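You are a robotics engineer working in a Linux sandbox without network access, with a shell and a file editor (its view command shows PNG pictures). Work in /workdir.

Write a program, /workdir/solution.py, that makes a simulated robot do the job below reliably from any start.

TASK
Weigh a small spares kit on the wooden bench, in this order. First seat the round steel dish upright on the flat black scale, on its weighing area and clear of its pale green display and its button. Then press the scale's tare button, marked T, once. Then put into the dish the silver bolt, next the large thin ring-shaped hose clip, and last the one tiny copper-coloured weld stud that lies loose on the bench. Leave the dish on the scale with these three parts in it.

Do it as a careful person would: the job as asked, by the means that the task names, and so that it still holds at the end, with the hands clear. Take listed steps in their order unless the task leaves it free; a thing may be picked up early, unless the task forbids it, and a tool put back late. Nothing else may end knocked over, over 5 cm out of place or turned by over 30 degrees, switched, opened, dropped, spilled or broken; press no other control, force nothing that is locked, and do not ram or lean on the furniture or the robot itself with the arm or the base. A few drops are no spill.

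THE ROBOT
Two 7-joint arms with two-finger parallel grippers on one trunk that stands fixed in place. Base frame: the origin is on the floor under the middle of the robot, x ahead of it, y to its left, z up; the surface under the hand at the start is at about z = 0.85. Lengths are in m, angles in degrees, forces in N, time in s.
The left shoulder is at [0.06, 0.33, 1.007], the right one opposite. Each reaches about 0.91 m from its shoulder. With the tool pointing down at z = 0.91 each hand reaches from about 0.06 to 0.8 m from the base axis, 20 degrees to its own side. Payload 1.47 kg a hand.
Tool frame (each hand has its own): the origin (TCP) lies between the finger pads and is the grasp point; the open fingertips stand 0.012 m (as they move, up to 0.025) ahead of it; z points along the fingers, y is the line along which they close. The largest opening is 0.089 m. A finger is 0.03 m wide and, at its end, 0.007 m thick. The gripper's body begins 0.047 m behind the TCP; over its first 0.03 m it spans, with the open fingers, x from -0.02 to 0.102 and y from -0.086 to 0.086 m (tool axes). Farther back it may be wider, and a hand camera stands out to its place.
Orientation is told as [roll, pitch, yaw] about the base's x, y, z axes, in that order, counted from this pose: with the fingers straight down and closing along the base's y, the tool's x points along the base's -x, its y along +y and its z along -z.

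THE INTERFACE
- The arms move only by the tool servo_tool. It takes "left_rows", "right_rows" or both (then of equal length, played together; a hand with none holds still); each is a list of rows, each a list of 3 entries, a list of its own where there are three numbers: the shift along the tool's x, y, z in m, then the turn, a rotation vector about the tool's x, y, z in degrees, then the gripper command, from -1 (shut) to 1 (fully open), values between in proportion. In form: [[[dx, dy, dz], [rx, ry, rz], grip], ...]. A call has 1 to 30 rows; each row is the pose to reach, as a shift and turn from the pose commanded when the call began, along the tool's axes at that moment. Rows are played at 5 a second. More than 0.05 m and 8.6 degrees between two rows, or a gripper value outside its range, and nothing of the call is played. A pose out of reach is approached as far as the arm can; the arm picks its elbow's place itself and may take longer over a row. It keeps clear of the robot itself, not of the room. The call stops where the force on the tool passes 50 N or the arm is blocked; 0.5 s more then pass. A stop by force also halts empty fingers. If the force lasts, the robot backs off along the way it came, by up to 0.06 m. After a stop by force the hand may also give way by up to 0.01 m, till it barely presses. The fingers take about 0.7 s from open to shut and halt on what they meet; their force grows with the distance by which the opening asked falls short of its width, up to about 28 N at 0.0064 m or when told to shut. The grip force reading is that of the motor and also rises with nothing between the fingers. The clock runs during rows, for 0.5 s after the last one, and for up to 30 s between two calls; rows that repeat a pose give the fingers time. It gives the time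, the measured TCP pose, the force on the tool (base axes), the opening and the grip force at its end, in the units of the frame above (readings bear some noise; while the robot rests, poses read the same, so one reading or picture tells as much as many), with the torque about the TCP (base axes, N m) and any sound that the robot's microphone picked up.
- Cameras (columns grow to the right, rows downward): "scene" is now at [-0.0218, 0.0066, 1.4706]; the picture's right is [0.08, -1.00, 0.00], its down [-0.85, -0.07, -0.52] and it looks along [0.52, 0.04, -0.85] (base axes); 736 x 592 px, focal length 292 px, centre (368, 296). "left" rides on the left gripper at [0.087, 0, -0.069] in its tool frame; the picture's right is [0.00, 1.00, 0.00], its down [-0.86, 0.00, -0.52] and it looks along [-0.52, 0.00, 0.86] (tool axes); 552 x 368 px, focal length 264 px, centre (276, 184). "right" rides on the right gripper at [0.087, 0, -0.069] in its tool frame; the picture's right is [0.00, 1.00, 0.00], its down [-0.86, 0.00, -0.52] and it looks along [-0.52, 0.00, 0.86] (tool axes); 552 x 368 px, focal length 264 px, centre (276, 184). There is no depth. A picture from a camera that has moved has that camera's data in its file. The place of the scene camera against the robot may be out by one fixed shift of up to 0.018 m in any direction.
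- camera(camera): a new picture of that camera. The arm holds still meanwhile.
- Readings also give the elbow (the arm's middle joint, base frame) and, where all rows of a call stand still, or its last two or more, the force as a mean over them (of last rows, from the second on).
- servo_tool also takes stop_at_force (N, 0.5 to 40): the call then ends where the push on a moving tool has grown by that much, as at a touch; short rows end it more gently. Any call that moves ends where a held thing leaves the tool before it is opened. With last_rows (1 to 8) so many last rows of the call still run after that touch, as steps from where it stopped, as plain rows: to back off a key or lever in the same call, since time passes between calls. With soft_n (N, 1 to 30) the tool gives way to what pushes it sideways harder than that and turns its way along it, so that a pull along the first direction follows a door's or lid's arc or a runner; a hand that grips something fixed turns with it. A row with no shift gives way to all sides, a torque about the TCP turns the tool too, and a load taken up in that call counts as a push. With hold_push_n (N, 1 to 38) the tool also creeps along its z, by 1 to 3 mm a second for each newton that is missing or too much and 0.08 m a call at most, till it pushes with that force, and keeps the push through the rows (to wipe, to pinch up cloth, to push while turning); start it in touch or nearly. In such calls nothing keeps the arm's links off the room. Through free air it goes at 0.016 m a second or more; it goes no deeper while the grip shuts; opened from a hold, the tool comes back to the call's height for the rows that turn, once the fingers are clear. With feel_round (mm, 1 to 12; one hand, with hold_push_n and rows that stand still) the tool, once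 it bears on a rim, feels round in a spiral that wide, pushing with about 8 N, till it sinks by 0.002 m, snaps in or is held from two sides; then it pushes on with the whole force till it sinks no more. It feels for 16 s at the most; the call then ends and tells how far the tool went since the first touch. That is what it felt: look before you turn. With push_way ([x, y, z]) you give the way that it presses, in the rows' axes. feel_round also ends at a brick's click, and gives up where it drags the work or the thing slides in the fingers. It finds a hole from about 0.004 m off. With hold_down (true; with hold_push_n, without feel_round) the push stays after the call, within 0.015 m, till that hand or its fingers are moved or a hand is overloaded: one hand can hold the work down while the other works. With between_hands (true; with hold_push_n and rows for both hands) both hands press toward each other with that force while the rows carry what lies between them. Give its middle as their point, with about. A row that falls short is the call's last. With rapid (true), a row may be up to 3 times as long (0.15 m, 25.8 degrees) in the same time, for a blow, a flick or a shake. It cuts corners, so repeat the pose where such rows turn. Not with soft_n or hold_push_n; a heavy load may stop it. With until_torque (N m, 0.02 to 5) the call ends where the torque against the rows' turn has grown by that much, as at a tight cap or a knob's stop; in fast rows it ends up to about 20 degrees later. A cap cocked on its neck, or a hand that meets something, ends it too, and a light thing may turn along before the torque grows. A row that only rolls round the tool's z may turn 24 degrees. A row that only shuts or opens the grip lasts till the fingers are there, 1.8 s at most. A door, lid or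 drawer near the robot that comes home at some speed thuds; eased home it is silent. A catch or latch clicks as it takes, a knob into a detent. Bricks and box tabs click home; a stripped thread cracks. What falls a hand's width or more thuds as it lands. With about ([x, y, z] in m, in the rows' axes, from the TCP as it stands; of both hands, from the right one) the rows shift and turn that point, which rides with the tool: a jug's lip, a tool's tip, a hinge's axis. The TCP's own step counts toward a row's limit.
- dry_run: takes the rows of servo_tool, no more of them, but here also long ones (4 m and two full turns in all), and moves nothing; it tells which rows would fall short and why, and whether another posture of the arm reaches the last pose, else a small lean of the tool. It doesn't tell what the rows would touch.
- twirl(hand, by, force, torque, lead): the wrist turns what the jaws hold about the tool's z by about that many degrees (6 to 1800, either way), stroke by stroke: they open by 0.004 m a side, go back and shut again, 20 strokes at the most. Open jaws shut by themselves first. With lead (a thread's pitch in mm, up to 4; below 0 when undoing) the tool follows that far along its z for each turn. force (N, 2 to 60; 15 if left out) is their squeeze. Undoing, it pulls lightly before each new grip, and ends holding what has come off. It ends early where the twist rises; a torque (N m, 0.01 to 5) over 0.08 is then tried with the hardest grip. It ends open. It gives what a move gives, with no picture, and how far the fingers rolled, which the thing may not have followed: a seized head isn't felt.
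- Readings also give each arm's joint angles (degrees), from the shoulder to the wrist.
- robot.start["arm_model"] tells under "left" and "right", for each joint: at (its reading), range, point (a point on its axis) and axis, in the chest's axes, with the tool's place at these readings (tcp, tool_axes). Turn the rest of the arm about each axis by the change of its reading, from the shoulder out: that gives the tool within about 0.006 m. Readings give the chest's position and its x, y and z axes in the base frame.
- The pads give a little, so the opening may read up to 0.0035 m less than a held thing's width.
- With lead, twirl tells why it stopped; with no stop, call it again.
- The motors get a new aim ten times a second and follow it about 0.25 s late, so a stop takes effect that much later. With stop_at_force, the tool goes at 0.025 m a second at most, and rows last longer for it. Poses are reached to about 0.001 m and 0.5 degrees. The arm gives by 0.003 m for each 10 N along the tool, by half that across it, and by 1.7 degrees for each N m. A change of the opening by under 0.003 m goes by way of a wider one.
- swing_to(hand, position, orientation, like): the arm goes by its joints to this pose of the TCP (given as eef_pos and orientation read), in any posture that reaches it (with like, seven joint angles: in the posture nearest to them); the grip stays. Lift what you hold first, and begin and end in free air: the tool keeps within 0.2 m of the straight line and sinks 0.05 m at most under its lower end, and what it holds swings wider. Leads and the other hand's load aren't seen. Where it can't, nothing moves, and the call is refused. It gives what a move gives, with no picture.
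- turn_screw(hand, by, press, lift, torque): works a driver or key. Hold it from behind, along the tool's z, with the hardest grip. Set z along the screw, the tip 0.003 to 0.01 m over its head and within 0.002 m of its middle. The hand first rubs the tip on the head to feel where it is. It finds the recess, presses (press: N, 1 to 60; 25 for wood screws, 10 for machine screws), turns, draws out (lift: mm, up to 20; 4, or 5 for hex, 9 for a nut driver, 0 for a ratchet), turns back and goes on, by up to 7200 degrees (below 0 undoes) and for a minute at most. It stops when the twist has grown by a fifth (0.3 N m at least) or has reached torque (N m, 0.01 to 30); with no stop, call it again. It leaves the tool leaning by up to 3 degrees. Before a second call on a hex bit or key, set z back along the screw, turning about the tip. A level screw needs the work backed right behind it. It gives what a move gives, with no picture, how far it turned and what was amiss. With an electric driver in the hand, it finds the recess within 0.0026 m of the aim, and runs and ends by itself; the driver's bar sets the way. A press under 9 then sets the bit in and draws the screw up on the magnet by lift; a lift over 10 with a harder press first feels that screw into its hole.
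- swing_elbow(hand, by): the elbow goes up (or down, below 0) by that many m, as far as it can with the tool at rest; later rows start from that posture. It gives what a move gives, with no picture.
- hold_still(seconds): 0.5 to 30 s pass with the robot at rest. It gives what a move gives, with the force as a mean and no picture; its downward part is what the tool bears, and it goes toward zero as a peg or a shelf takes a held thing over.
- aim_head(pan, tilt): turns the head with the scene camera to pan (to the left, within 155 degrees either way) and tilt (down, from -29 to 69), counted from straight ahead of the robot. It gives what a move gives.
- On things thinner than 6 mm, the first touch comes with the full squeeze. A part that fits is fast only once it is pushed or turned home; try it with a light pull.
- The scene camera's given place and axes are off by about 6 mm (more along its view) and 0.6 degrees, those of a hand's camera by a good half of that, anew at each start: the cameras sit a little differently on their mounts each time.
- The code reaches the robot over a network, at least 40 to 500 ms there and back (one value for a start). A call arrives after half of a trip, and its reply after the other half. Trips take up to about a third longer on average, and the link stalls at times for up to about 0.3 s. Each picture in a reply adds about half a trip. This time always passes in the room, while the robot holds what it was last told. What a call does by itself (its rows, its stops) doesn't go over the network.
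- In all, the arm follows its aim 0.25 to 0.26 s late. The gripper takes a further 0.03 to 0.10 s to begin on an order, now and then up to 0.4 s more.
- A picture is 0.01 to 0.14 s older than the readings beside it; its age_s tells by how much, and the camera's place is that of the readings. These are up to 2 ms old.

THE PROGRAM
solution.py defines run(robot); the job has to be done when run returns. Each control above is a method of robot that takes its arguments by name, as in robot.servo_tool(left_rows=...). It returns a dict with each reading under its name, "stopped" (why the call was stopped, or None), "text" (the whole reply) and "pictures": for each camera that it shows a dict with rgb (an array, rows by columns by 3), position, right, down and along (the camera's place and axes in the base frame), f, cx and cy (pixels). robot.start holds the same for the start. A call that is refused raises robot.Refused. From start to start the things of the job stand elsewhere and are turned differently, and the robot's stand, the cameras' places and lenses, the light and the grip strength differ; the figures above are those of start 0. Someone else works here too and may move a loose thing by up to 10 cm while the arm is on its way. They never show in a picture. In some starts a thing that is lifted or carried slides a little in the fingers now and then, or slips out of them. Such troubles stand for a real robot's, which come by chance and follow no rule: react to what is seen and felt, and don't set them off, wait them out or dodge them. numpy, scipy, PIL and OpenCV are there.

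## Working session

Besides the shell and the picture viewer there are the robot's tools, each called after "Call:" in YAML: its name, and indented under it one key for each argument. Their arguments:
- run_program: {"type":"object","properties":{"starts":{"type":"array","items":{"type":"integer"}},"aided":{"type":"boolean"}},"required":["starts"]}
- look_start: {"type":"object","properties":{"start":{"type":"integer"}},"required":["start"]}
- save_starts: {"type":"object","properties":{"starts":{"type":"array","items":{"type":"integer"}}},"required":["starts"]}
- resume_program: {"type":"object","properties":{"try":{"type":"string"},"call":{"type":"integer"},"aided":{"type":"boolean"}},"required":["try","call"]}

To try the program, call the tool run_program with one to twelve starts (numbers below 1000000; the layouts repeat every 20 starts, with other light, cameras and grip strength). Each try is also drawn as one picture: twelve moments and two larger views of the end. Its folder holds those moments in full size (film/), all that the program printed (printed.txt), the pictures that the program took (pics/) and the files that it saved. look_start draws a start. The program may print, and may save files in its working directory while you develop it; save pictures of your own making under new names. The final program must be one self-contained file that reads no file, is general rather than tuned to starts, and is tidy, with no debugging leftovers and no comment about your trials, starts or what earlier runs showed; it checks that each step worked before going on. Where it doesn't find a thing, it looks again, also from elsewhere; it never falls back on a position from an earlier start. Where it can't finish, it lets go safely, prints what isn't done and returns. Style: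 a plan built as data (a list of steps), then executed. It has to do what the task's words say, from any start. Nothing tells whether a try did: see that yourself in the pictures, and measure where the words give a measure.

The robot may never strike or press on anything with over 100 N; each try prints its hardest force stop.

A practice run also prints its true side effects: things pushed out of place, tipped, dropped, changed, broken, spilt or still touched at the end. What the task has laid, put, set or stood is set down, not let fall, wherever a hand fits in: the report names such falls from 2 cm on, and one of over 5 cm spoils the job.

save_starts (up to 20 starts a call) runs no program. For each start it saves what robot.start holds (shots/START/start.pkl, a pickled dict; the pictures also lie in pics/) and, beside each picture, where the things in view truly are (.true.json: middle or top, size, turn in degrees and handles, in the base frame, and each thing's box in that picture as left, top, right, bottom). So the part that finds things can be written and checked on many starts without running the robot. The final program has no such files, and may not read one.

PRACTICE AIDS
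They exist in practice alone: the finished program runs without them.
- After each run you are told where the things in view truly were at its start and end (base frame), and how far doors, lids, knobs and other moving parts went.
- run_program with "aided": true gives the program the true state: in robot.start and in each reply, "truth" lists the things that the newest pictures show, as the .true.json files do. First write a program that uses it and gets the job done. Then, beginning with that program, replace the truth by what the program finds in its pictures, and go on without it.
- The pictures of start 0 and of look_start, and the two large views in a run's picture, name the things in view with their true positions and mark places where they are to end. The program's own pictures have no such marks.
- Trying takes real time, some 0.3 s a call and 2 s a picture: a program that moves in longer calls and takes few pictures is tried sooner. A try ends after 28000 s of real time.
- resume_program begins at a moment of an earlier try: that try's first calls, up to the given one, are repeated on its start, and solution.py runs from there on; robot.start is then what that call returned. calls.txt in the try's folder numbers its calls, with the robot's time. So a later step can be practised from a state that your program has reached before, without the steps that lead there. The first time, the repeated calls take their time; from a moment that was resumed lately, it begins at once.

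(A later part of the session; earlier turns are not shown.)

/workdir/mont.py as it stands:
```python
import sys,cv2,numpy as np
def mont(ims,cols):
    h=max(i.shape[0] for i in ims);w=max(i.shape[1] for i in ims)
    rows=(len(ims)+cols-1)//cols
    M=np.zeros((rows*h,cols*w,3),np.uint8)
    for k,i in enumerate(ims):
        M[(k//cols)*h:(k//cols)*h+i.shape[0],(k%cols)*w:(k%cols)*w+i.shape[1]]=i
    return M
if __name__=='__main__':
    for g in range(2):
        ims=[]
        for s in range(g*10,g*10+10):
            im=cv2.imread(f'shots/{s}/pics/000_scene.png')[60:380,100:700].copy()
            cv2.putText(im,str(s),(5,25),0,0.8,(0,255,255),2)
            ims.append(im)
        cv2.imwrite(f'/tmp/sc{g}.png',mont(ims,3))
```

```bash
cd /workdir; cat > dev/lib0.py <<'E'
import numpy as np, cv2, pickle, os, time
from scipy.spatial.transform import Rotation as Rot
R0=np.diag([-1.,1,-1])
def rot(yaw,tilt=0,toward=0):
    ax=np.array([np.sin(np.radians(toward)),-np.cos(np.radians(toward)),0])
    return Rot.from_rotvec(ax*np.radians(tilt)).as_matrix()@Rot.from_euler('z',yaw,degrees=True).as_matrix()@R0
class Bot:
    def __init__(s,robot):
        s.r=robot; s.last=dict(robot.start); s.grip={h:min(1,robot.start[h+'_grip_width']/0.089*2-1) for h in('left','right')}; s.n=0
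        s.cmd={h:s.pose(h) for h in('left','right')}
        s.T={t['name']:t for t in robot.start.get('truth',[])}
    def upd(s,rep):
        s.last.update(rep)
        for t in rep.get('truth',[]): s.T[t['name']]=t
        extra=[l for l in rep['text'].split('\n') if not l.startswith(('t:','left_','right_','chest','head','left joints','right joints','taken'))]
        if extra: print('   TEXT',[e[:150] for e in extra])
        return rep
    def pose(s,h):
        return np.array(s.last[h+'_eef_pos']),Rot.from_euler('xyz',s.last[h+'_orientation'],degrees=True).as_matrix()@R0
    def rows(s,h,p,R,step=0.04,dstep=8):
        p0,Ra=s.cmd[h]
        d=Ra.T@(np.array(p)-p0); w=Rot.from_matrix(Ra.T@R).as_rotvec(degrees=True)
        n=max(1,int(np.ceil(max(np.linalg.norm(d)/step,np.linalg.norm(w)/dstep))))
        return [[list(d*k/n),list(w*k/n),s.grip[h]] for k in range(1,n+1)]
    def move(s,h,p,R=None,width=None,step=0.04,**kw):
        if R is None: R=s.cmd[h][1]
        if width is not None: s.grip[h]=float(np.clip(width/0.089*2-1,-1,1))
        while True:
            rows=s.rows(h,p,R,step)
            rep=s.upd(s.r.servo_tool(**{h+'_rows':rows[:30]},**kw))
            p0,Ra=s.cmd[h]; d,w,_=rows[:30][-1]
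            if rep['stopped']:
                d=Ra@np.array(d); f=(s.pose(h)[0]-p0)@d/max(d@d,1e-12)
                s.cmd[h]=(p0+f*d,Ra@Rot.from_rotvec(np.array(w)*f,degrees=True).as_matrix())
            else: s.cmd[h]=(p0+Ra@np.array(d),Ra@Rot.from_rotvec(w,degrees=True).as_matrix())
            if len(rows)<=30 or rep['stopped']: return rep
    def setw(s,h,width,n=1):
        s.grip[h]=float(np.clip(width/0.089*2-1,-1,1))
        return s.upd(s.r.servo_tool(**{h+'_rows':[[[0,0,0],[0,0,0],s.grip[h]]]*n}))
    def cam(s,c):
        rep=s.upd(s.r.camera(camera=c)); return rep
    def say(s,tag,h):
        l=s.last
        print(tag,'t',l['t'],'p',l[h+'_eef_pos'],'cmd',s.cmd[h][0].round(4),'o',l[h+'_orientation'],'F',l[h+'_wrist_force'],'T',l[h+'_wrist_torque'],'w',l[h+'_grip_width'],'gf',l[h+'_grip_force'],'j',l[h+'_joint angles'])
    def tr(s,n):
        t=s.T[n]; print('   TRUE',n,{k:v for k,v in t.items() if k in('centre','yaw','tilt','foot_top_z','now')})
        return np.array(t.get('centre',t.get('top')))
E
cat > dev/e2.py <<'E'
def run(robot):
    b=Bot(robot)
    h='left'
    b.move('right',[0.35,-0.42,1.1],rot(-30))
    b.cam('scene')
    d=b.tr('steel parts dish'); pan=b.tr('parts scale pan'); btn=b.tr('parts scale tare button')
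    R=rot(90)
    b.move(h,[d[0]-0.07,d[1],1.0],R,width=0.04); b.say('over',h); b.cam(h)
    d=b.tr('steel parts dish')
    b.move(h,[d[0]-0.07,d[1],0.93],R); b.cam(h); d=b.tr('steel parts dish')
    b.move(h,[d[0]-0.069,d[1],0.886],R,step=0.01,stop_at_force=4); b.say('down',h); b.cam(h)
    b.setw(h,0); b.say('shut',h); b.cam(h); b.tr('steel parts dish')
    b.move(h,[d[0]-0.069,d[1],0.926],R,step=0.01); b.upd(robot.hold_still(seconds=2)); b.say('up',h); b.cam(h); b.cam('scene'); dd=b.tr('steel parts dish')
    off=b.pose(h)[0]-dd
    b.move(h,[pan[0]+off[0],pan[1]+off[1],0.926],R,step=0.02); b.say('carried',h); b.cam(h); b.tr('steel parts dish')
    b.move(h,[pan[0]+off[0],pan[1]+off[1],0.895],R,step=0.002,stop_at_force=3); b.say('set',h); b.cam(h); b.tr('steel parts dish')
    b.setw(h,0.03); b.say('open',h); b.cam(h); b.tr('steel parts dish')
    b.move(h,[pan[0]+off[0],pan[1]+off[1],0.98],R); b.cam(h); b.tr('steel parts dish')
    R=rot(0)
    b.move(h,[btn[0],btn[1],0.98],R,width=0); b.cam(h)
    b.move(h,[btn[0],btn[1],0.91],R); b.cam(h); b.say('pre',h)
    for z in np.arange(0.899,0.890,-0.001):
        b.move(h,[btn[0],btn[1],z],R); b.upd(robot.hold_still(seconds=0.5)); b.say('press',h); b.tr('parts scale tare button')
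        if b.last[h+'_wrist_force'][2]>8: break
    b.cam(h)
    b.move(h,[btn[0],btn[1],0.98],R); b.cam(h); b.cam('scene')
E
cat dev/lib0.py dev/e2.py > solution.py
```

```text
(no output)
```

Call:
run_program:
  starts: [0]
  aided: true

```text
start 0: the program ran to its end; ended at 44 s after 44 calls; force stops 0; side effects: scale was pushed out of place; picture: runs/003_start0/film.png
truly, at the start (base frame, m): steel parts dish middle [0.507, 0.18, 0.871], turned -90.0 degrees; parts scale pan top [0.545, -0.04, 0.868], turned -90.0 degrees; parts scale tare button middle [0.441, -0.095, 0.869], slid to -0.0 (shut 0.0, open 0.002); bolt middle [0.356, 0.231, 0.859], turned 45.0 degrees; parts dish top [0.507, 0.18, 0.864], turned -90.0 degrees; hose clip middle [0.358, -0.177, 0.856], turned 170.0 degrees; weld stud middle [0.425, -0.189, 0.853], turned -128.0 degrees; cross screwdriver middle [0.597, -0.24, 0.865], turned 2.0 degrees; parts scale middle [0.527, -0.04, 0.859], turned -90.0 degrees; spanner middle [0.597, -0.19, 0.854], turned 0.0 degrees; sample jug middle [0.557, 0.36, 0.922], turned -70.0 degrees; nut middle [0.667, 0.13, 0.854], turned -80.0 degrees; spare feed rail middle [0.727, -0.42, 0.861], turned -90.0 degrees; washer middle [0.697, 0.18, 0.851], turned -90.0 degrees
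truly, at the end (base frame, m): steel parts dish middle [0.541, -0.041, 0.889], turned -89.0 degrees; parts scale tare button middle [0.424, -0.141, 0.869], slid to -0.0 (shut 0.0, open 0.002); bolt middle [0.356, 0.231, 0.859], turned 45.0 degrees; parts dish top [0.541, -0.041, 0.882], turned -89.0 degrees; hose clip middle [0.358, -0.177, 0.856], turned 170.0 degrees; weld stud middle [0.425, -0.189, 0.853], turned -128.0 degrees; parts scale middle [0.521, -0.109, 0.859], turned -104.0 degrees; spanner middle [0.597, -0.204, 0.854], turned 6.0 degrees; cross screwdriver middle [0.597, -0.24, 0.865], turned 2.0 degrees; nut middle [0.667, 0.13, 0.854], turned -80.0 degrees; marker pen middle [0.585, -0.54, 0.859], turned -87.0 degrees; stud scoop middle [0.812, -0.13, 0.871], turned -90.0 degrees; washer middle [0.697, 0.18, 0.851], turned -90.0 degrees; spare feed rail middle [0.727, -0.42, 0.861], turned -90.0 degrees
truly, parts that move: parts scale tare button slides from 0 (shut) to 2 (open) mm: -0 at the start, -0 to -0 on the way, -0 at the end
[0.86, 0.939]}
open t 22.0 p [0.4848, -0.0424, 0.9352] cmd [ 0.4841 -0.0398  0.9351] o [-2.4, 0.0, 90.8] F [-2.7, 0.2, -0.9] T [-0.03, 0.02, 0.01] w 0.0304 gf 1.1 j [41.0, 18.3, 0.9, 99.2, -2.2, 60.8, -46.2]
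   TRUE steel parts dish {'centre': [0.542, -0.041, 0.891], 'yaw': -89.0, 'tilt': 3, 'foot_top_z': [0.866, 0.916]}
   TRUE steel parts dish {'centre': [0.542, -0.041, 0.889], 'yaw': -89.0, 'tilt': 0, 'foot_top_z': [0.868, 0.91]}
pre t 27.7 p [0.4434, -0.096, 0.9049] cmd [ 0.441 -0.095  0.91 ] o [0.2, -1.8, 0.7] F [-0.2, 0.1, 0.0] T [-0.01, -0.01, 0.0] w 0.0 gf 23.1 j [35.3, 22.8, 15.4, 98.6, -8.7, 58.7, -125.3]
press t 30.5 p [0.4446, -0.0966, 0.8934] cmd [ 0.441 -0.095  0.899] o [0.1, -1.8, 0.7] F [0.4, -0.6, -1.1] T [0.0, 0.02, 0.0] w 0.0 gf 22.6 j [35.2, 23.7, 15.4, 99.2, -9.0, 57.0, -125.1]
   TRUE parts scale tare button {'centre': [0.424, -0.141, 0.869], 'now': -0.0}
press t 32.4 p [0.4448, -0.0967, 0.8928] cmd [ 0.441 -0.095  0.898] o [0.1, -1.8, 0.7] F [0.6, -0.7, 0.3] T [0.01, -0.01, 0.01] w 0.0 gf 21.8 j [35.2, 23.8, 15.4, 99.3, -9.1, 56.9, -125.1]
   TRUE parts scale tare button {'centre': [0.424, -0.141, 0.869], 'now': -0.0}
press t 34.3 p [0.4449, -0.0967, 0.8928] cmd [ 0.441 -0.095  0.897] o [0.1, -1.8, 0.7] F [-1.0, 0.6, 1.9] T [0.0, 0.02, 0.02] w 0.0 gf 22.2 j [35.2, 23.8, 15.4, 99.2, -9.0, 57.0, -125.1]
   TRUE parts scale tare button {'centre': [0.424, -0.141, 0.869], 'now': -0.0}
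press t 36.2 p [0.4449, -0.0967, 0.8928] cmd [ 0.441 -0.095  0.896] o [0.1, -1.8, 0.7] F [-0.4, 0.8, 4.6] T [0.01, 0.1, -0.03] w 0.0 gf 21.9 j [35.2, 23.8, 15.4, 99.2, -9.0, 57.0, -125.2]
   TRUE parts scale tare button {'centre': [0.424, -0.141, 0.869], 'now': -0.0}
press t 38.1 p [0.4449, -0.0967, 0.8928] cmd [ 0.441 -0.095  0.895] o [0.1, -1.7, 0.7] F [-0.9, 2.0, 5.8] T [0.09, 0.11, 0.0] w 0.0 gf 22.0 j [35.2, 23.9, 15.4, 99.1, -9.0, 57.0, -125.2]
   TRUE parts scale tare button {'centre': [0.424, -0.141, 0.869], 'now': -0.0}
press t 40.0 p [0.4448, -0.0967, 0.8928] cmd [ 0.441 -0.095  0.894] o [0.0, -1.8, 0.7] F [-0.3, 2.2, 6.3] T [0.04, 0.08, -0.01] w 0.0 gf 22.5 j [35.2, 23.8, 15.4, 99.3, -9.1, 56.9, -125.1]
   TRUE parts scale tare button {'centre': [0.424, -0.141, 0.869], 'now': -0.0}
press t 41.9 p [0.4448, -0.0966, 0.8928] cmd [ 0.441 -0.095  0.893] o [-0.1, -1.9, 0.7] F [-0.5, 0.2, 8.5] T [0.04, 0.11, -0.03] w 0.0 gf 21.7 j [35.1, 23.7, 15.4, 99.5, -9.0, 56.6, -125.2]
   TRUE parts scale tare button {'centre': [0.424, -0.141, 0.869], 'now': -0.0}
```

```bash
cd /workdir; head -32 runs/003_start0/printed.txt | cut -c1-260; python3 -c "
from mont import *
import glob
fs=sorted(glob.glob('runs/003_start0/pics/*_left.png'))[1:10]
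ims=[]
for f in fs:
    im=cv2.imread(f); cv2.putText(im,f[-12:-4],(5,25),0,0.8,(0,255,255),2); ims.append(im)
cv2.imwrite('/tmp/h.png',mont(ims,3))"
```

```text
   TRUE steel parts dish {'centre': [0.507, 0.18, 0.871], 'yaw': -90.0, 'tilt': 0, 'foot_top_z': [0.85, 0.892]}
   TRUE parts scale pan {'yaw': -90.0}
   TRUE parts scale tare button {'centre': [0.441, -0.095, 0.869], 'now': -0.0}
over t 5.2 p [0.4378, 0.1801, 0.9994] cmd [0.437 0.18  1.   ] o [0.1, 0.2, 90.0] F [0.2, 0.1, -0.2] T [0.01, -0.02, 0.02] w 0.0404 gf 0.0 j [31.8, -13.4, -9.5, 125.5, -2.1, 67.8, -66.7]
   TRUE steel parts dish {'centre': [0.507, 0.18, 0.871], 'yaw': -90.0, 'tilt': 0, 'foot_top_z': [0.85, 0.892]}
   TRUE steel parts dish {'centre': [0.507, 0.18, 0.871], 'yaw': -90.0, 'tilt': 0, 'foot_top_z': [0.85, 0.892]}
down t 8.8 p [0.4386, 0.1794, 0.8879] cmd [0.438 0.18  0.886] o [-0.1, 0.2, 89.9] F [-1.3, 1.1, 4.1] T [0.07, -0.07, 0.04] w 0.0404 gf 0.1 j [31.3, -5.8, -9.6, 137.3, -1.1, 48.2, -67.7]
shut t 10.4 p [0.4396, 0.1799, 0.8892] cmd [0.438 0.18  0.886] o [-1.6, 0.2, 90.2] F [-0.6, 2.3, 5.1] T [0.1, -0.68, 0.21] w 0.0116 gf 27.8 j [31.3, -6.7, -9.4, 138.4, -2.1, 46.7, -66.5]
   TRUE steel parts dish {'centre': [0.507, 0.18, 0.871], 'yaw': -90.0, 'tilt': 0, 'foot_top_z': [0.85, 0.892]}
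up t 15.5 p [0.4381, 0.1802, 0.9259] cmd [0.438 0.18  0.926] o [0.1, -0.1, 90.0] F [0.9, 0.1, -1.9] T [0.0, 0.09, 0.04] w 0.0032 gf 25.5 j [31.1, -9.2, -9.2, 133.8, -1.8, 55.4, -67.0]
   TRUE steel parts dish {'centre': [0.499, 0.18, 0.884], 'yaw': -90.0, 'tilt': 21, 'foot_top_z': [0.838, 0.931]}
carried t 18.8 p [0.4863, -0.0402, 0.9333] cmd [ 0.4841 -0.0398  0.926 ] o [-1.8, -0.2, 90.8] F [-2.9, 5.1, 7.7] T [0.35, -0.67, 0.59] w 0.0044 gf 25.9 j [40.8, 18.8, 0.8, 98.7, -1.8, 61.4, -46.9]
   TRUE steel parts dish {'centre': [0.549, -0.039, 0.899], 'yaw': -89.0, 'tilt': 14, 'foot_top_z': [0.86, 0.938]}
   TEXT ["stopped in row 3 (left hand): the force on the tool changed by as much as was asked; the commanded pose now lies on the row's line, as far along as th"]
set t 20.2 p [0.4852, -0.0421, 0.9351] cmd [ 0.4841 -0.0398  0.9351] o [-2.4, 0.0, 90.8] F [-1.6, 0.6, 2.3] T [0.06, -0.27, 0.03] w 0.0036 gf 24.9 j [41.0, 18.3, 0.9, 99.2, -2.2, 60.7, -46.4]
   TRUE steel parts dish {'centre': [0.548, -0.041, 0.899], 'yaw': -89.0, 'tilt': 15, 'foot_top_z': [0.86, 0.939]}
open t 22.0 p [0.4848, -0.0424, 0.9352] cmd [ 0.4841 -0.0398  0.9351] o [-2.4, 0.0, 90.8] F [-2.7, 0.2, -0.9] T [-0.03, 0.02, 0.01] w 0.0304 gf 1.1 j [41.0, 18.3, 0.9, 99.2, -2.2, 60.8, -46.2]
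   TRUE steel parts dish {'centre': [0.542, -0.041, 0.891], 'yaw': -89.0, 'tilt': 3, 'foot_top_z': [0.866, 0.916]}
   TRUE steel parts dish {'centre': [0.542, -0.041, 0.889], 'yaw': -89.0, 'tilt': 0, 'foot_top_z': [0.868, 0.91]}
pre t 27.7 p [0.4434, -0.096, 0.9049] cmd [ 0.441 -0.095  0.91 ] o [0.2, -1.8, 0.7] F [-0.2, 0.1, 0.0] T [-0.01, -0.01, 0.0] w 0.0 gf 23.1 j [35.3, 22.8, 15.4, 98.6, -8.7, 58.7, -125.3]
press t 30.5 p [0.4446, -0.0966, 0.8934] cmd [ 0.441 -0.095  0.899] o [0.1, -1.8, 0.7] F [0.4, -0.6, -1.1] T [0.0, 0.02, 0.0] w 0.0 gf 22.6 j [35.2, 23.7, 15.4, 99.2, -9.0, 57.0, -125.1]
   TRUE parts scale tare button {'centre': [0.424, -0.141, 0.869], 'now': -0.0}
press t 32.4 p [0.4448, -0.0967, 0.8928] cmd [ 0.441 -0.095  0.898] o [0.1, -1.8, 0.7] F [0.6, -0.7, 0.3] T [0.01, -0.01, 0.01] w 0.0 gf 21.8 j [35.2, 23.8, 15.4, 99.3, -9.1, 56.9, -125.1]
   TRUE parts scale tare button {'centre': [0.424, -0.141, 0.869], 'now': -0.0}
press t 34.3 p [0.4449, -0.0967, 0.8928] cmd [ 0.441 -0.095  0.897] o [0.1, -1.8, 0.7] F [-1.0, 0.6, 1.9] T [0.0, 0.02, 0.02] w 0.0 gf 22.2 j [35.2, 23.8, 15.4, 99.2, -9.0, 57.0, -125.1]
   TRUE parts scale tare button {'centre': [0.424, -0.141, 0.869], 'now': -0.0}
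press t 36.2 p [0.4449, -0.0967, 0.8928] cmd [ 0.441 -0.095  0.896] o [0.1, -1.8, 0.7] F [-0.4, 0.8, 4.6] T [0.01, 0.1, -0.03] w 0.0 gf 21.9 j [35.2, 23.8, 15.4, 99.2, -9.0, 57.0, -125.2]
   TRUE parts scale tare button {'centre': [0.424, -0.141, 0.869], 'now': -0.0}
press t 38.1 p [0.4449, -0.0967, 0.8928] cmd [ 0.441 -0.095  0.895] o [0.1, -1.7, 0.7] F [-0.9, 2.0, 5.8] T [0.09, 0.11, 0.0] w 0.0 gf 22.0 j [35.2, 23.9, 15.4, 99.1, -9.0, 57.0, -125.2]
   TRUE parts scale tare button {'centre': [0.424, -0.141, 0.869], 'now': -0.0}
press t 40.0 p [0.4448, -0.0967, 0.8928] cmd [ 0.441 -0.095  0.894] o [0.0, -1.8, 0.7] F [-0.3, 2.2, 6.3] T [0.04, 0.08, -0.01] w 0.0 gf 22.5 j [35.2, 23.8, 15.4, 99.3, -9.1, 56.9, -125.1]
   TRUE parts scale tare button {'centre': [0.424, -0.141, 0.869], 'now': -0.0}
```

View /tmp/h.png

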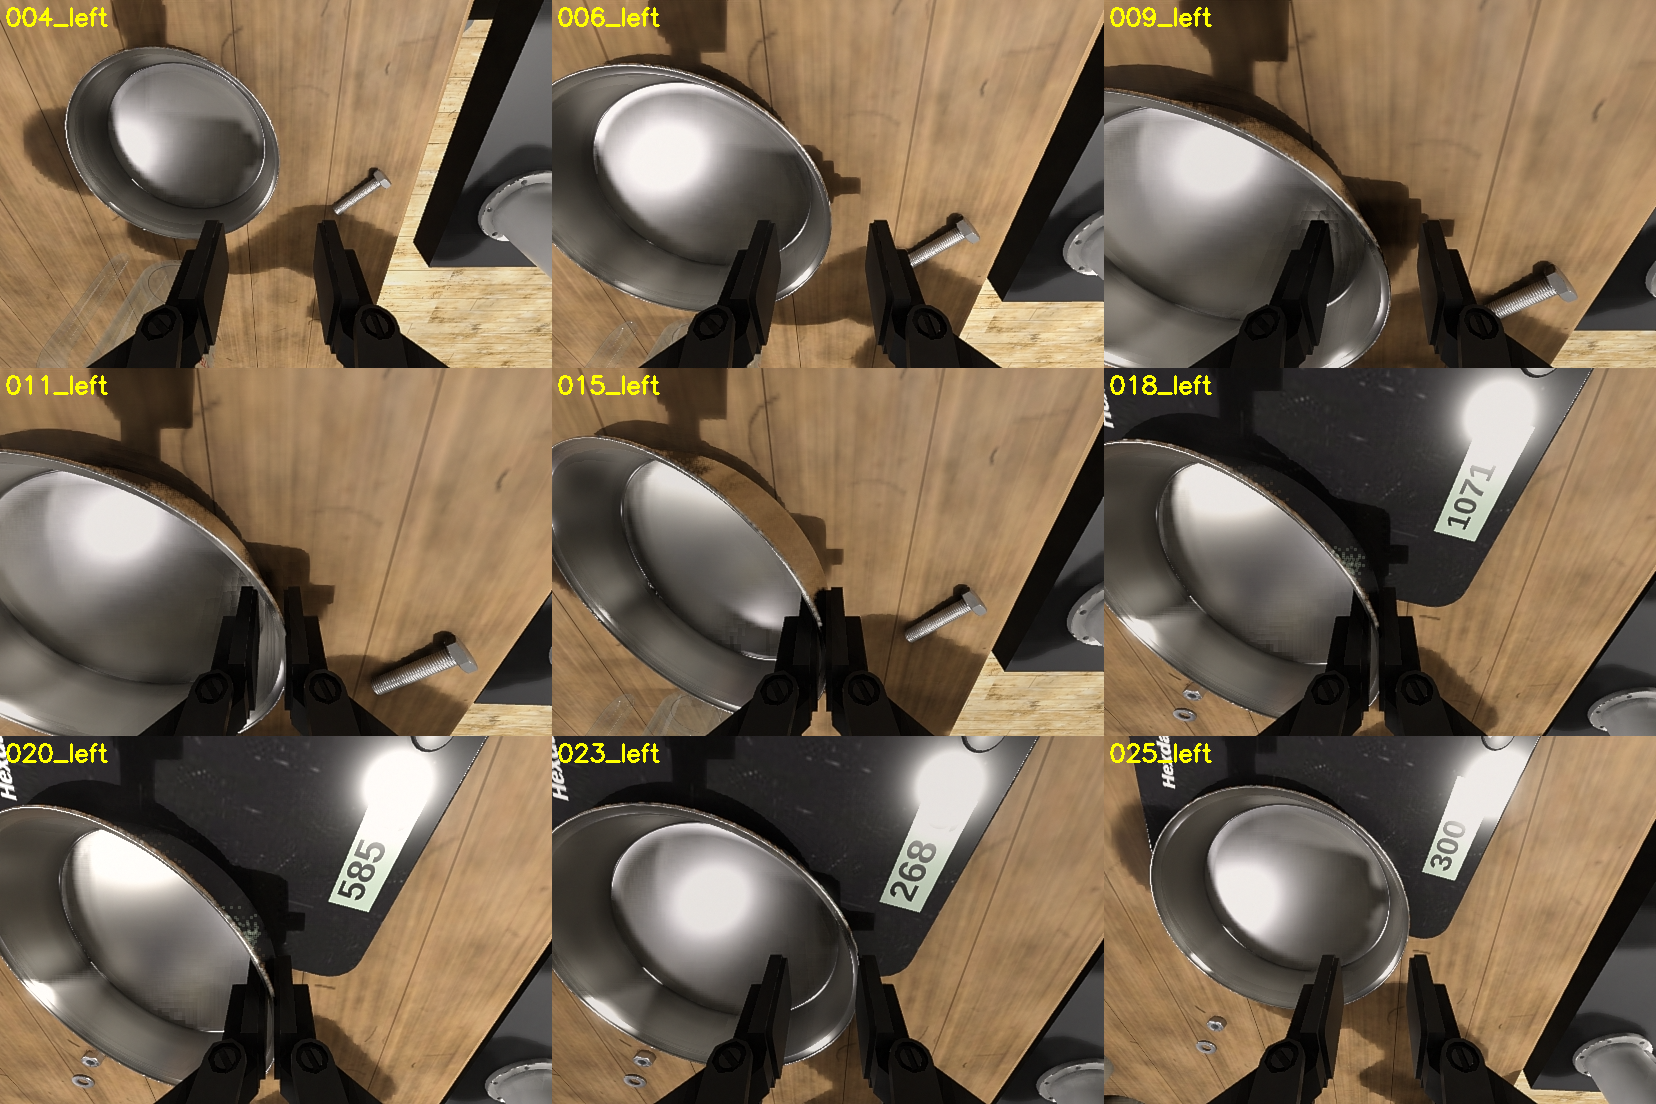

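```bash
cd /workdir; python3 - <<'E'
s=open('dev/lib0.py').read()
old=s[s.index("            if rep['stopped']:\n"):s.index("            else: s.cmd[h]")]
s=s.replace(old,"            if rep['stopped']: s.cmd[h]=s.pose(h)\n")
open('dev/lib0.py','w').write(s)
E
cat > dev/e3.py <<'E'
def run(robot):
    b=Bot(robot)
    h='left'
    b.move('right',[0.35,-0.42,1.1],rot(-30))
    d=b.tr('steel parts dish'); pan=b.tr('parts scale pan'); btn=b.tr('parts scale tare button')
    R=rot(90)
    b.move(h,[d[0],d[1],0.93],R,width=0.0)
    for r in [0,0.02,0.035,0.042,0.048,0.053,0.058]:
        b.move(h,[d[0]-r,d[1],0.922],R)
        b.move(h,[d[0]-r,d[1],0.87],R,step=0.003,stop_at_force=2); p=b.pose(h)[0]; print('probe r',round(d[0]-p[0],4),'tip z',round(p[2]-0.0243,4))
        b.move(h,[d[0]-r,d[1],0.922],R)
    b.cam(h); d=b.tr('steel parts dish')
    for tilt in [18,26]:
        R=rot(90,tilt,0); z=R[:,2]; print(z)
        rim=np.array([d[0]-0.072,d[1],0.892])
        g=rim-z*0.002
        b.move(h,g-z*0.06,R,width=0.036); b.cam(h)
        b.move(h,g,R,step=0.01,stop_at_force=3); b.say('down',h)
        b.setw(h,0); b.say('shut',h); b.cam(h); b.tr('steel parts dish')
        b.move(h,g+[0,0,0.06],R,step=0.01); b.upd(robot.hold_still(seconds=2)); b.say('up',h); b.cam(h); b.cam('scene'); dd=b.tr('steel parts dish')
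        b.move(h,g+[0,0,-0.005],R,step=0.003,stop_at_force=2); b.say('set',h); b.cam(h); b.tr('steel parts dish')
        b.setw(h,0.03); b.move(h,g-z*0.06,R); b.cam(h); d=b.tr('steel parts dish')
    R=rot(0)
    b.move(h,[btn[0],btn[1],0.98],R,width=0); b.cam(h)
    b.move(h,[btn[0],btn[1],0.91],R); b.cam(h); b.say('pre',h)
    for z in np.arange(0.897,0.890,-0.001):
        b.move(h,[btn[0],btn[1],z],R); b.upd(robot.hold_still(seconds=0.5)); b.say('press',h); b.cam(h); b.tr('parts scale tare button')
        if b.last[h+'_wrist_force'][2]>8: break
    b.move(h,[btn[0],btn[1],0.98],R); b.cam(h)
E
cat dev/lib0.py dev/e3.py > solution.py
```

```text
(no output)
```

Call:
run_program:
  starts: [0]
  aided: true

```text
start 0: the program ran to its end; ended at 97 s after 82 calls; force stops 0; side effects: none; picture: runs/004_start0/film.png
truly, at the start (base frame, m): steel parts dish middle [0.507, 0.18, 0.871], turned -90.0 degrees; parts scale pan top [0.545, -0.04, 0.868], turned -90.0 degrees; parts scale tare button middle [0.441, -0.095, 0.869], slid to -0.0 (shut 0.0, open 0.002); bolt middle [0.356, 0.231, 0.859], turned 45.0 degrees; parts dish top [0.507, 0.18, 0.864], turned -90.0 degrees; hose clip middle [0.358, -0.177, 0.856], turned 170.0 degrees; weld stud middle [0.425, -0.189, 0.853], turned -128.0 degrees; cross screwdriver middle [0.597, -0.24, 0.865], turned 2.0 degrees; parts scale middle [0.527, -0.04, 0.859], turned -90.0 degrees; spanner middle [0.597, -0.19, 0.854], turned 0.0 degrees; sample jug middle [0.557, 0.36, 0.922], turned -70.0 degrees; nut middle [0.667, 0.13, 0.854], turned -80.0 degrees; spare feed rail middle [0.727, -0.42, 0.861], turned -90.0 degrees; washer middle [0.697, 0.18, 0.851], turned -90.0 degrees
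truly, at the end (base frame, m): steel parts dish middle [0.508, 0.18, 0.871], turned -90.0 degrees; parts scale pan top [0.545, -0.04, 0.868], turned -90.0 degrees; parts scale tare button middle [0.441, -0.095, 0.869], slid to -0.0 (shut 0.0, open 0.002); bolt middle [0.356, 0.231, 0.859], turned 45.0 degrees; parts dish top [0.508, 0.18, 0.864], turned -90.0 degrees; hose clip middle [0.358, -0.177, 0.856], turned 170.0 degrees; weld stud middle [0.425, -0.189, 0.853], turned -128.0 degrees; parts scale middle [0.527, -0.04, 0.859], turned -90.0 degrees; spanner middle [0.597, -0.19, 0.854], turned 0.0 degrees; cross screwdriver middle [0.597, -0.24, 0.865], turned 2.0 degrees; nut middle [0.667, 0.13, 0.854], turned -80.0 degrees; marker pen middle [0.585, -0.54, 0.859], turned -87.0 degrees; stud scoop middle [0.812, -0.13, 0.871], turned -90.0 degrees; washer middle [0.697, 0.18, 0.851], turned -90.0 degrees; spare feed rail middle [0.727, -0.42, 0.861], turned -90.0 degrees
truly, parts that move: parts scale tare button slides from 0 (shut) to 2 (open) mm: -0 at the start, -0 to 2 on the way, -0 at the end
, 'foot_top_z': [0.847, 0.902]}
   TRUE steel parts dish {'centre': [0.508, 0.18, 0.871], 'yaw': -90.0, 'tilt': 0, 'foot_top_z': [0.85, 0.892]}
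pre t 79.5 p [0.4411, -0.0937, 0.9102] cmd [ 0.441 -0.095  0.91 ] o [0.2, -0.2, 0.3] F [0.1, 0.0, 0.4] T [0.03, 0.01, -0.01] w 0.0 gf 22.7 j [47.8, 22.0, 0.4, 97.7, -0.5, 60.4, -131.3]
press t 81.5 p [0.4412, -0.0949, 0.8974] cmd [ 0.441 -0.095  0.897] o [0.3, -0.2, 0.3] F [0.0, 0.0, 0.1] T [-0.02, -0.04, 0.0] w 0.0 gf 22.8 j [47.7, 22.9, 0.5, 98.5, -0.6, 58.7, -131.1]
   TRUE parts scale tare button {'centre': [0.441, -0.095, 0.869], 'now': -0.0}
press t 83.5 p [0.4412, -0.0949, 0.8973] cmd [ 0.441 -0.095  0.896] o [0.3, -0.2, 0.3] F [1.0, -0.1, 0.5] T [-0.02, -0.01, -0.05] w 0.0 gf 22.9 j [47.7, 22.9, 0.5, 98.5, -0.6, 58.7, -131.1]
   TRUE parts scale tare button {'centre': [0.441, -0.095, 0.869], 'now': -0.0}
press t 85.5 p [0.4412, -0.0951, 0.8953] cmd [ 0.441 -0.095  0.895] o [0.3, -0.2, 0.3] F [-0.6, 0.1, 0.0] T [0.0, 0.02, 0.03] w 0.0 gf 22.4 j [47.7, 23.1, 0.6, 98.6, -0.6, 58.4, -131.1]
   TRUE parts scale tare button {'centre': [0.441, -0.095, 0.869], 'now': -0.0}
press t 87.6 p [0.4413, -0.0952, 0.8946] cmd [ 0.441 -0.095  0.894] o [0.2, -0.2, 0.3] F [-0.2, -0.2, 0.6] T [0.0, 0.04, 0.0] w 0.0 gf 21.4 j [47.7, 23.1, 0.6, 98.7, -0.6, 58.3, -131.1]
   TRUE parts scale tare button {'centre': [0.441, -0.095, 0.869], 'now': 0.0003}
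   TEXT ['heard: click']
press t 89.6 p [0.4416, -0.0951, 0.8941] cmd [ 0.441 -0.095  0.893] o [0.3, -0.2, 0.3] F [-0.2, 0.2, 1.5] T [-0.03, 0.02, 0.01] w 0.0 gf 21.9 j [47.7, 23.2, 0.6, 98.7, -0.6, 58.3, -131.1]
   TRUE parts scale tare button {'centre': [0.441, -0.095, 0.868], 'now': 0.0008}
press t 91.6 p [0.4413, -0.095, 0.8927] cmd [ 0.441 -0.095  0.892] o [0.3, -0.2, 0.3] F [0.1, 1.0, 2.9] T [-0.03, -0.01, -0.03] w 0.0 gf 22.4 j [47.7, 23.2, 0.6, 98.8, -0.6, 58.1, -131.1]
   TRUE parts scale tare button {'centre': [0.441, -0.095, 0.867], 'now': 0.002}
press t 93.7 p [0.4413, -0.095, 0.8927] cmd [ 0.441 -0.095  0.891] o [0.3, -0.2, 0.3] F [-0.6, -0.2, 3.3] T [-0.03, -0.01, 0.03] w 0.0 gf 21.9 j [47.7, 23.2, 0.6, 98.8, -0.6, 58.1, -131.1]
   TRUE parts scale tare button {'centre': [0.441, -0.095, 0.867], 'now': 0.002}
press t 95.7 p [0.4413, -0.095, 0.8926] cmd [ 0.441 -0.095  0.89 ] o [0.2, -0.2, 0.3] F [-0.6, 1.2, 5.0] T [0.0, 0.02, 0.04] w 0.0 gf 22.1 j [47.7, 23.2, 0.6, 98.8, -0.6, 58.1, -131.1]
   TRUE parts scale tare button {'centre': [0.441, -0.095, 0.867], 'now': 0.002}
```

```bash
cd /workdir; grep -v "stopped in row" runs/004_start0/printed.txt | cut -c1-200
```

```text
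   TRUE steel parts dish {'centre': [0.507, 0.18, 0.871], 'yaw': -90.0, 'tilt': 0, 'foot_top_z': [0.85, 0.892]}
   TRUE parts scale pan {'yaw': -90.0}
   TRUE parts scale tare button {'centre': [0.441, -0.095, 0.869], 'now': -0.0}
probe r 0.0002 tip z 0.8639
probe r 0.0203 tip z 0.8639
probe r 0.0348 tip z 0.864
probe r 0.0419 tip z 0.8641
probe r 0.0476 tip z 0.8641
probe r 0.0534 tip z 0.8724
probe r 0.0572 tip z 0.8811
   TRUE steel parts dish {'centre': [0.506, 0.18, 0.871], 'yaw': -90.0, 'tilt': 0, 'foot_top_z': [0.85, 0.892]}
[ 0.30901699  0.         -0.95105652]
down t 42.5 p [0.4316, 0.1801, 0.8955] cmd [0.4334 0.18   0.8939] o [-18.0, 0.1, 90.0] F [-0.6, -0.3, 0.0] T [0.0, -0.02, 0.0] w 0.036 gf 0.1 j [27.9, -17.0, -4.3, 152.7, -17.4, 28.8, -52.2]
shut t 43.7 p [0.4318, 0.1798, 0.8959] cmd [0.4334 0.18   0.8939] o [-18.2, 0.1, 89.9] F [2.2, -0.7, 1.1] T [0.03, -0.11, -0.04] w 0.0028 gf 25.2 j [27.9, -17.1, -4.2, 152.7, -17.6, 28.6, -52.1]
   TRUE steel parts dish {'centre': [0.505, 0.18, 0.871], 'yaw': -90.0, 'tilt': 0, 'foot_top_z': [0.85, 0.892]}
up t 48.5 p [0.4313, 0.1804, 0.9542] cmd [0.4334 0.18   0.9539] o [-17.9, 0.1, 90.0] F [0.0, 0.4, -2.8] T [0.0, 0.19, 0.02] w 0.0028 gf 25.4 j [29.4, -23.6, -4.4, 147.5, -14.3, 40.6, -55.3]
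   TRUE steel parts dish {'centre': [0.504, 0.18, 0.926], 'yaw': -90.0, 'tilt': 3, 'foot_top_z': [0.902, 0.951]}
set t 53.5 p [0.4324, 0.1807, 0.9] cmd [0.4324 0.1807 0.9   ] o [-18.0, 0.0, 90.0] F [0.1, 0.3, -2.5] T [-0.01, 0.18, 0.02] w 0.0028 gf 25.4 j [27.8, -17.5, -4.2, 152.2, -17.0, 29.8, -52.7]
   TRUE steel parts dish {'centre': [0.505, 0.181, 0.873], 'yaw': -90.0, 'tilt': 2, 'foot_top_z': [0.849, 0.897]}
   TRUE steel parts dish {'centre': [0.504, 0.181, 0.871], 'yaw': -90.0, 'tilt': 0, 'foot_top_z': [0.85, 0.892]}
[ 0.43837115  0.         -0.89879405]
down t 60.1 p [0.4312, 0.1816, 0.893] cmd [0.4311 0.181  0.8938] o [-25.8, -0.2, 90.1] F [-0.3, -0.3, 0.3] T [0.04, 0.04, -0.02] w 0.0359 gf 0.1 j [19.8, -19.1, 3.1, 158.1, -28.4, 19.2, -42.0]
shut t 62.1 p [0.4319, 0.1822, 0.8937] cmd [0.4311 0.181  0.8938] o [-25.5, 0.2, 90.1] F [0.5, -0.2, 0.7] T [-0.02, 0.25, -0.01] w 0.0034 gf 26.1 j [20.5, -19.1, 2.1, 158.0, -27.2, 19.2, -43.2]
   TRUE steel parts dish {'centre': [0.506, 0.181, 0.877], 'yaw': -90.0, 'tilt': 4, 'foot_top_z': [0.85, 0.904]}
up t 67.6 p [0.4315, 0.1827, 0.9523] cmd [0.4311 0.181  0.9538] o [-25.8, 0.2, 90.0] F [-0.3, 0.3, -3.4] T [0.0, 0.24, 0.0] w 0.0034 gf 25.6 j [25.3, -27.3, -0.5, 153.9, -20.7, 31.3, -49.6]
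   TRUE steel parts dish {'centre': [0.506, 0.182, 0.937], 'yaw': -90.0, 'tilt': 5, 'foot_top_z': [0.909, 0.964]}
set t 73.0 p [0.4314, 0.1806, 0.8901] cmd [0.4314 0.1806 0.8901] o [-25.9, 0.1, 89.9] F [-0.5, -0.5, -1.7] T [-0.03, 0.19, 0.0] w 0.0034 gf 26.0 j [19.4, -18.6, 3.2, 158.4, -28.7, 18.1, -41.7]
   TRUE steel parts dish {'centre': [0.506, 0.18, 0.874], 'yaw': -90.0, 'tilt': 5, 'foot_top_z': [0.847, 0.902]}
   TRUE steel parts dish {'centre': [0.508, 0.18, 0.871], 'yaw': -90.0, 'tilt': 0, 'foot_top_z': [0.85, 0.892]}
pre t 79.5 p [0.4411, -0.0937, 0.9102] cmd [ 0.441 -0.095  0.91 ] o [0.2, -0.2, 0.3] F [0.1, 0.0, 0.4] T [0.03, 0.01, -0.01] w 0.0 gf 22.7 j [47.8, 22.0, 0.4, 97.7, -0.5, 60.4, -131.3]
press t 81.5 p [0.4412, -0.0949, 0.8974] cmd [ 0.441 -0.095  0.897] o [0.3, -0.2, 0.3] F [0.0, 0.0, 0.1] T [-0.02, -0.04, 0.0] w 0.0 gf 22.8 j [47.7, 22.9, 0.5, 98.5, -0.6, 58.7, -131.1]
   TRUE parts scale tare button {'centre': [0.441, -0.095, 0.869], 'now': -0.0}
press t 83.5 p [0.4412, -0.0949, 0.8973] cmd [ 0.441 -0.095  0.896] o [0.3, -0.2, 0.3] F [1.0, -0.1, 0.5] T [-0.02, -0.01, -0.05] w 0.0 gf 22.9 j [47.7, 22.9, 0.5, 98.5, -0.6, 58.7, -131.1]
   TRUE parts scale tare button {'centre': [0.441, -0.095, 0.869], 'now': -0.0}
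press t 85.5 p [0.4412, -0.0951, 0.8953] cmd [ 0.441 -0.095  0.895] o [0.3, -0.2, 0.3] F [-0.6, 0.1, 0.0] T [0.0, 0.02, 0.03] w 0.0 gf 22.4 j [47.7, 23.1, 0.6, 98.6, -0.6, 58.4, -131.1]
   TRUE parts scale tare button {'centre': [0.441, -0.095, 0.869], 'now': -0.0}
press t 87.6 p [0.4413, -0.0952, 0.8946] cmd [ 0.441 -0.095  0.894] o [0.2, -0.2, 0.3] F [-0.2, -0.2, 0.6] T [0.0, 0.04, 0.0] w 0.0 gf 21.4 j [47.7, 23.1, 0.6, 98.7, -0.6, 58.3, -131.1]
   TRUE parts scale tare button {'centre': [0.441, -0.095, 0.869], 'now': 0.0003}
   TEXT ['heard: click']
press t 89.6 p [0.4416, -0.0951, 0.8941] cmd [ 0.441 -0.095  0.893] o [0.3, -0.2, 0.3] F [-0.2, 0.2, 1.5] T [-0.03, 0.02, 0.01] w 0.0 gf 21.9 j [47.7, 23.2, 0.6, 98.7, -0.6, 58.3, -131.1]
   TRUE parts scale tare button {'centre': [0.441, -0.095, 0.868], 'now': 0.0008}
press t 91.6 p [0.4413, -0.095, 0.8927] cmd [ 0.441 -0.095  0.892] o [0.3, -0.2, 0.3] F [0.1, 1.0, 2.9] T [-0.03, -0.01, -0.03] w 0.0 gf 22.4 j [47.7, 23.2, 0.6, 98.8, -0.6, 58.1, -131.1]
   TRUE parts scale tare button {'centre': [0.441, -0.095, 0.867], 'now': 0.002}
press t 93.7 p [0.4413, -0.095, 0.8927] cmd [ 0.441 -0.095  0.891] o [0.3, -0.2, 0.3] F [-0.6, -0.2, 3.3] T [-0.03, -0.01, 0.03] w 0.0 gf 21.9 j [47.7, 23.2, 0.6, 98.8, -0.6, 58.1, -131.1]
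   TRUE parts scale tare button {'centre': [0.441, -0.095, 0.867], 'now': 0.002}
press t 95.7 p [0.4413, -0.095, 0.8926] cmd [ 0.441 -0.095  0.89 ] o [0.2, -0.2, 0.3] F [-0.6, 1.2, 5.0] T [0.0, 0.02, 0.04] w 0.0 gf 22.1 j [47.7, 23.2, 0.6, 98.8, -0.6, 58.1, -131.1]
   TRUE parts scale tare button {'centre': [0.441, -0.095, 0.867], 'now': 0.002}
```

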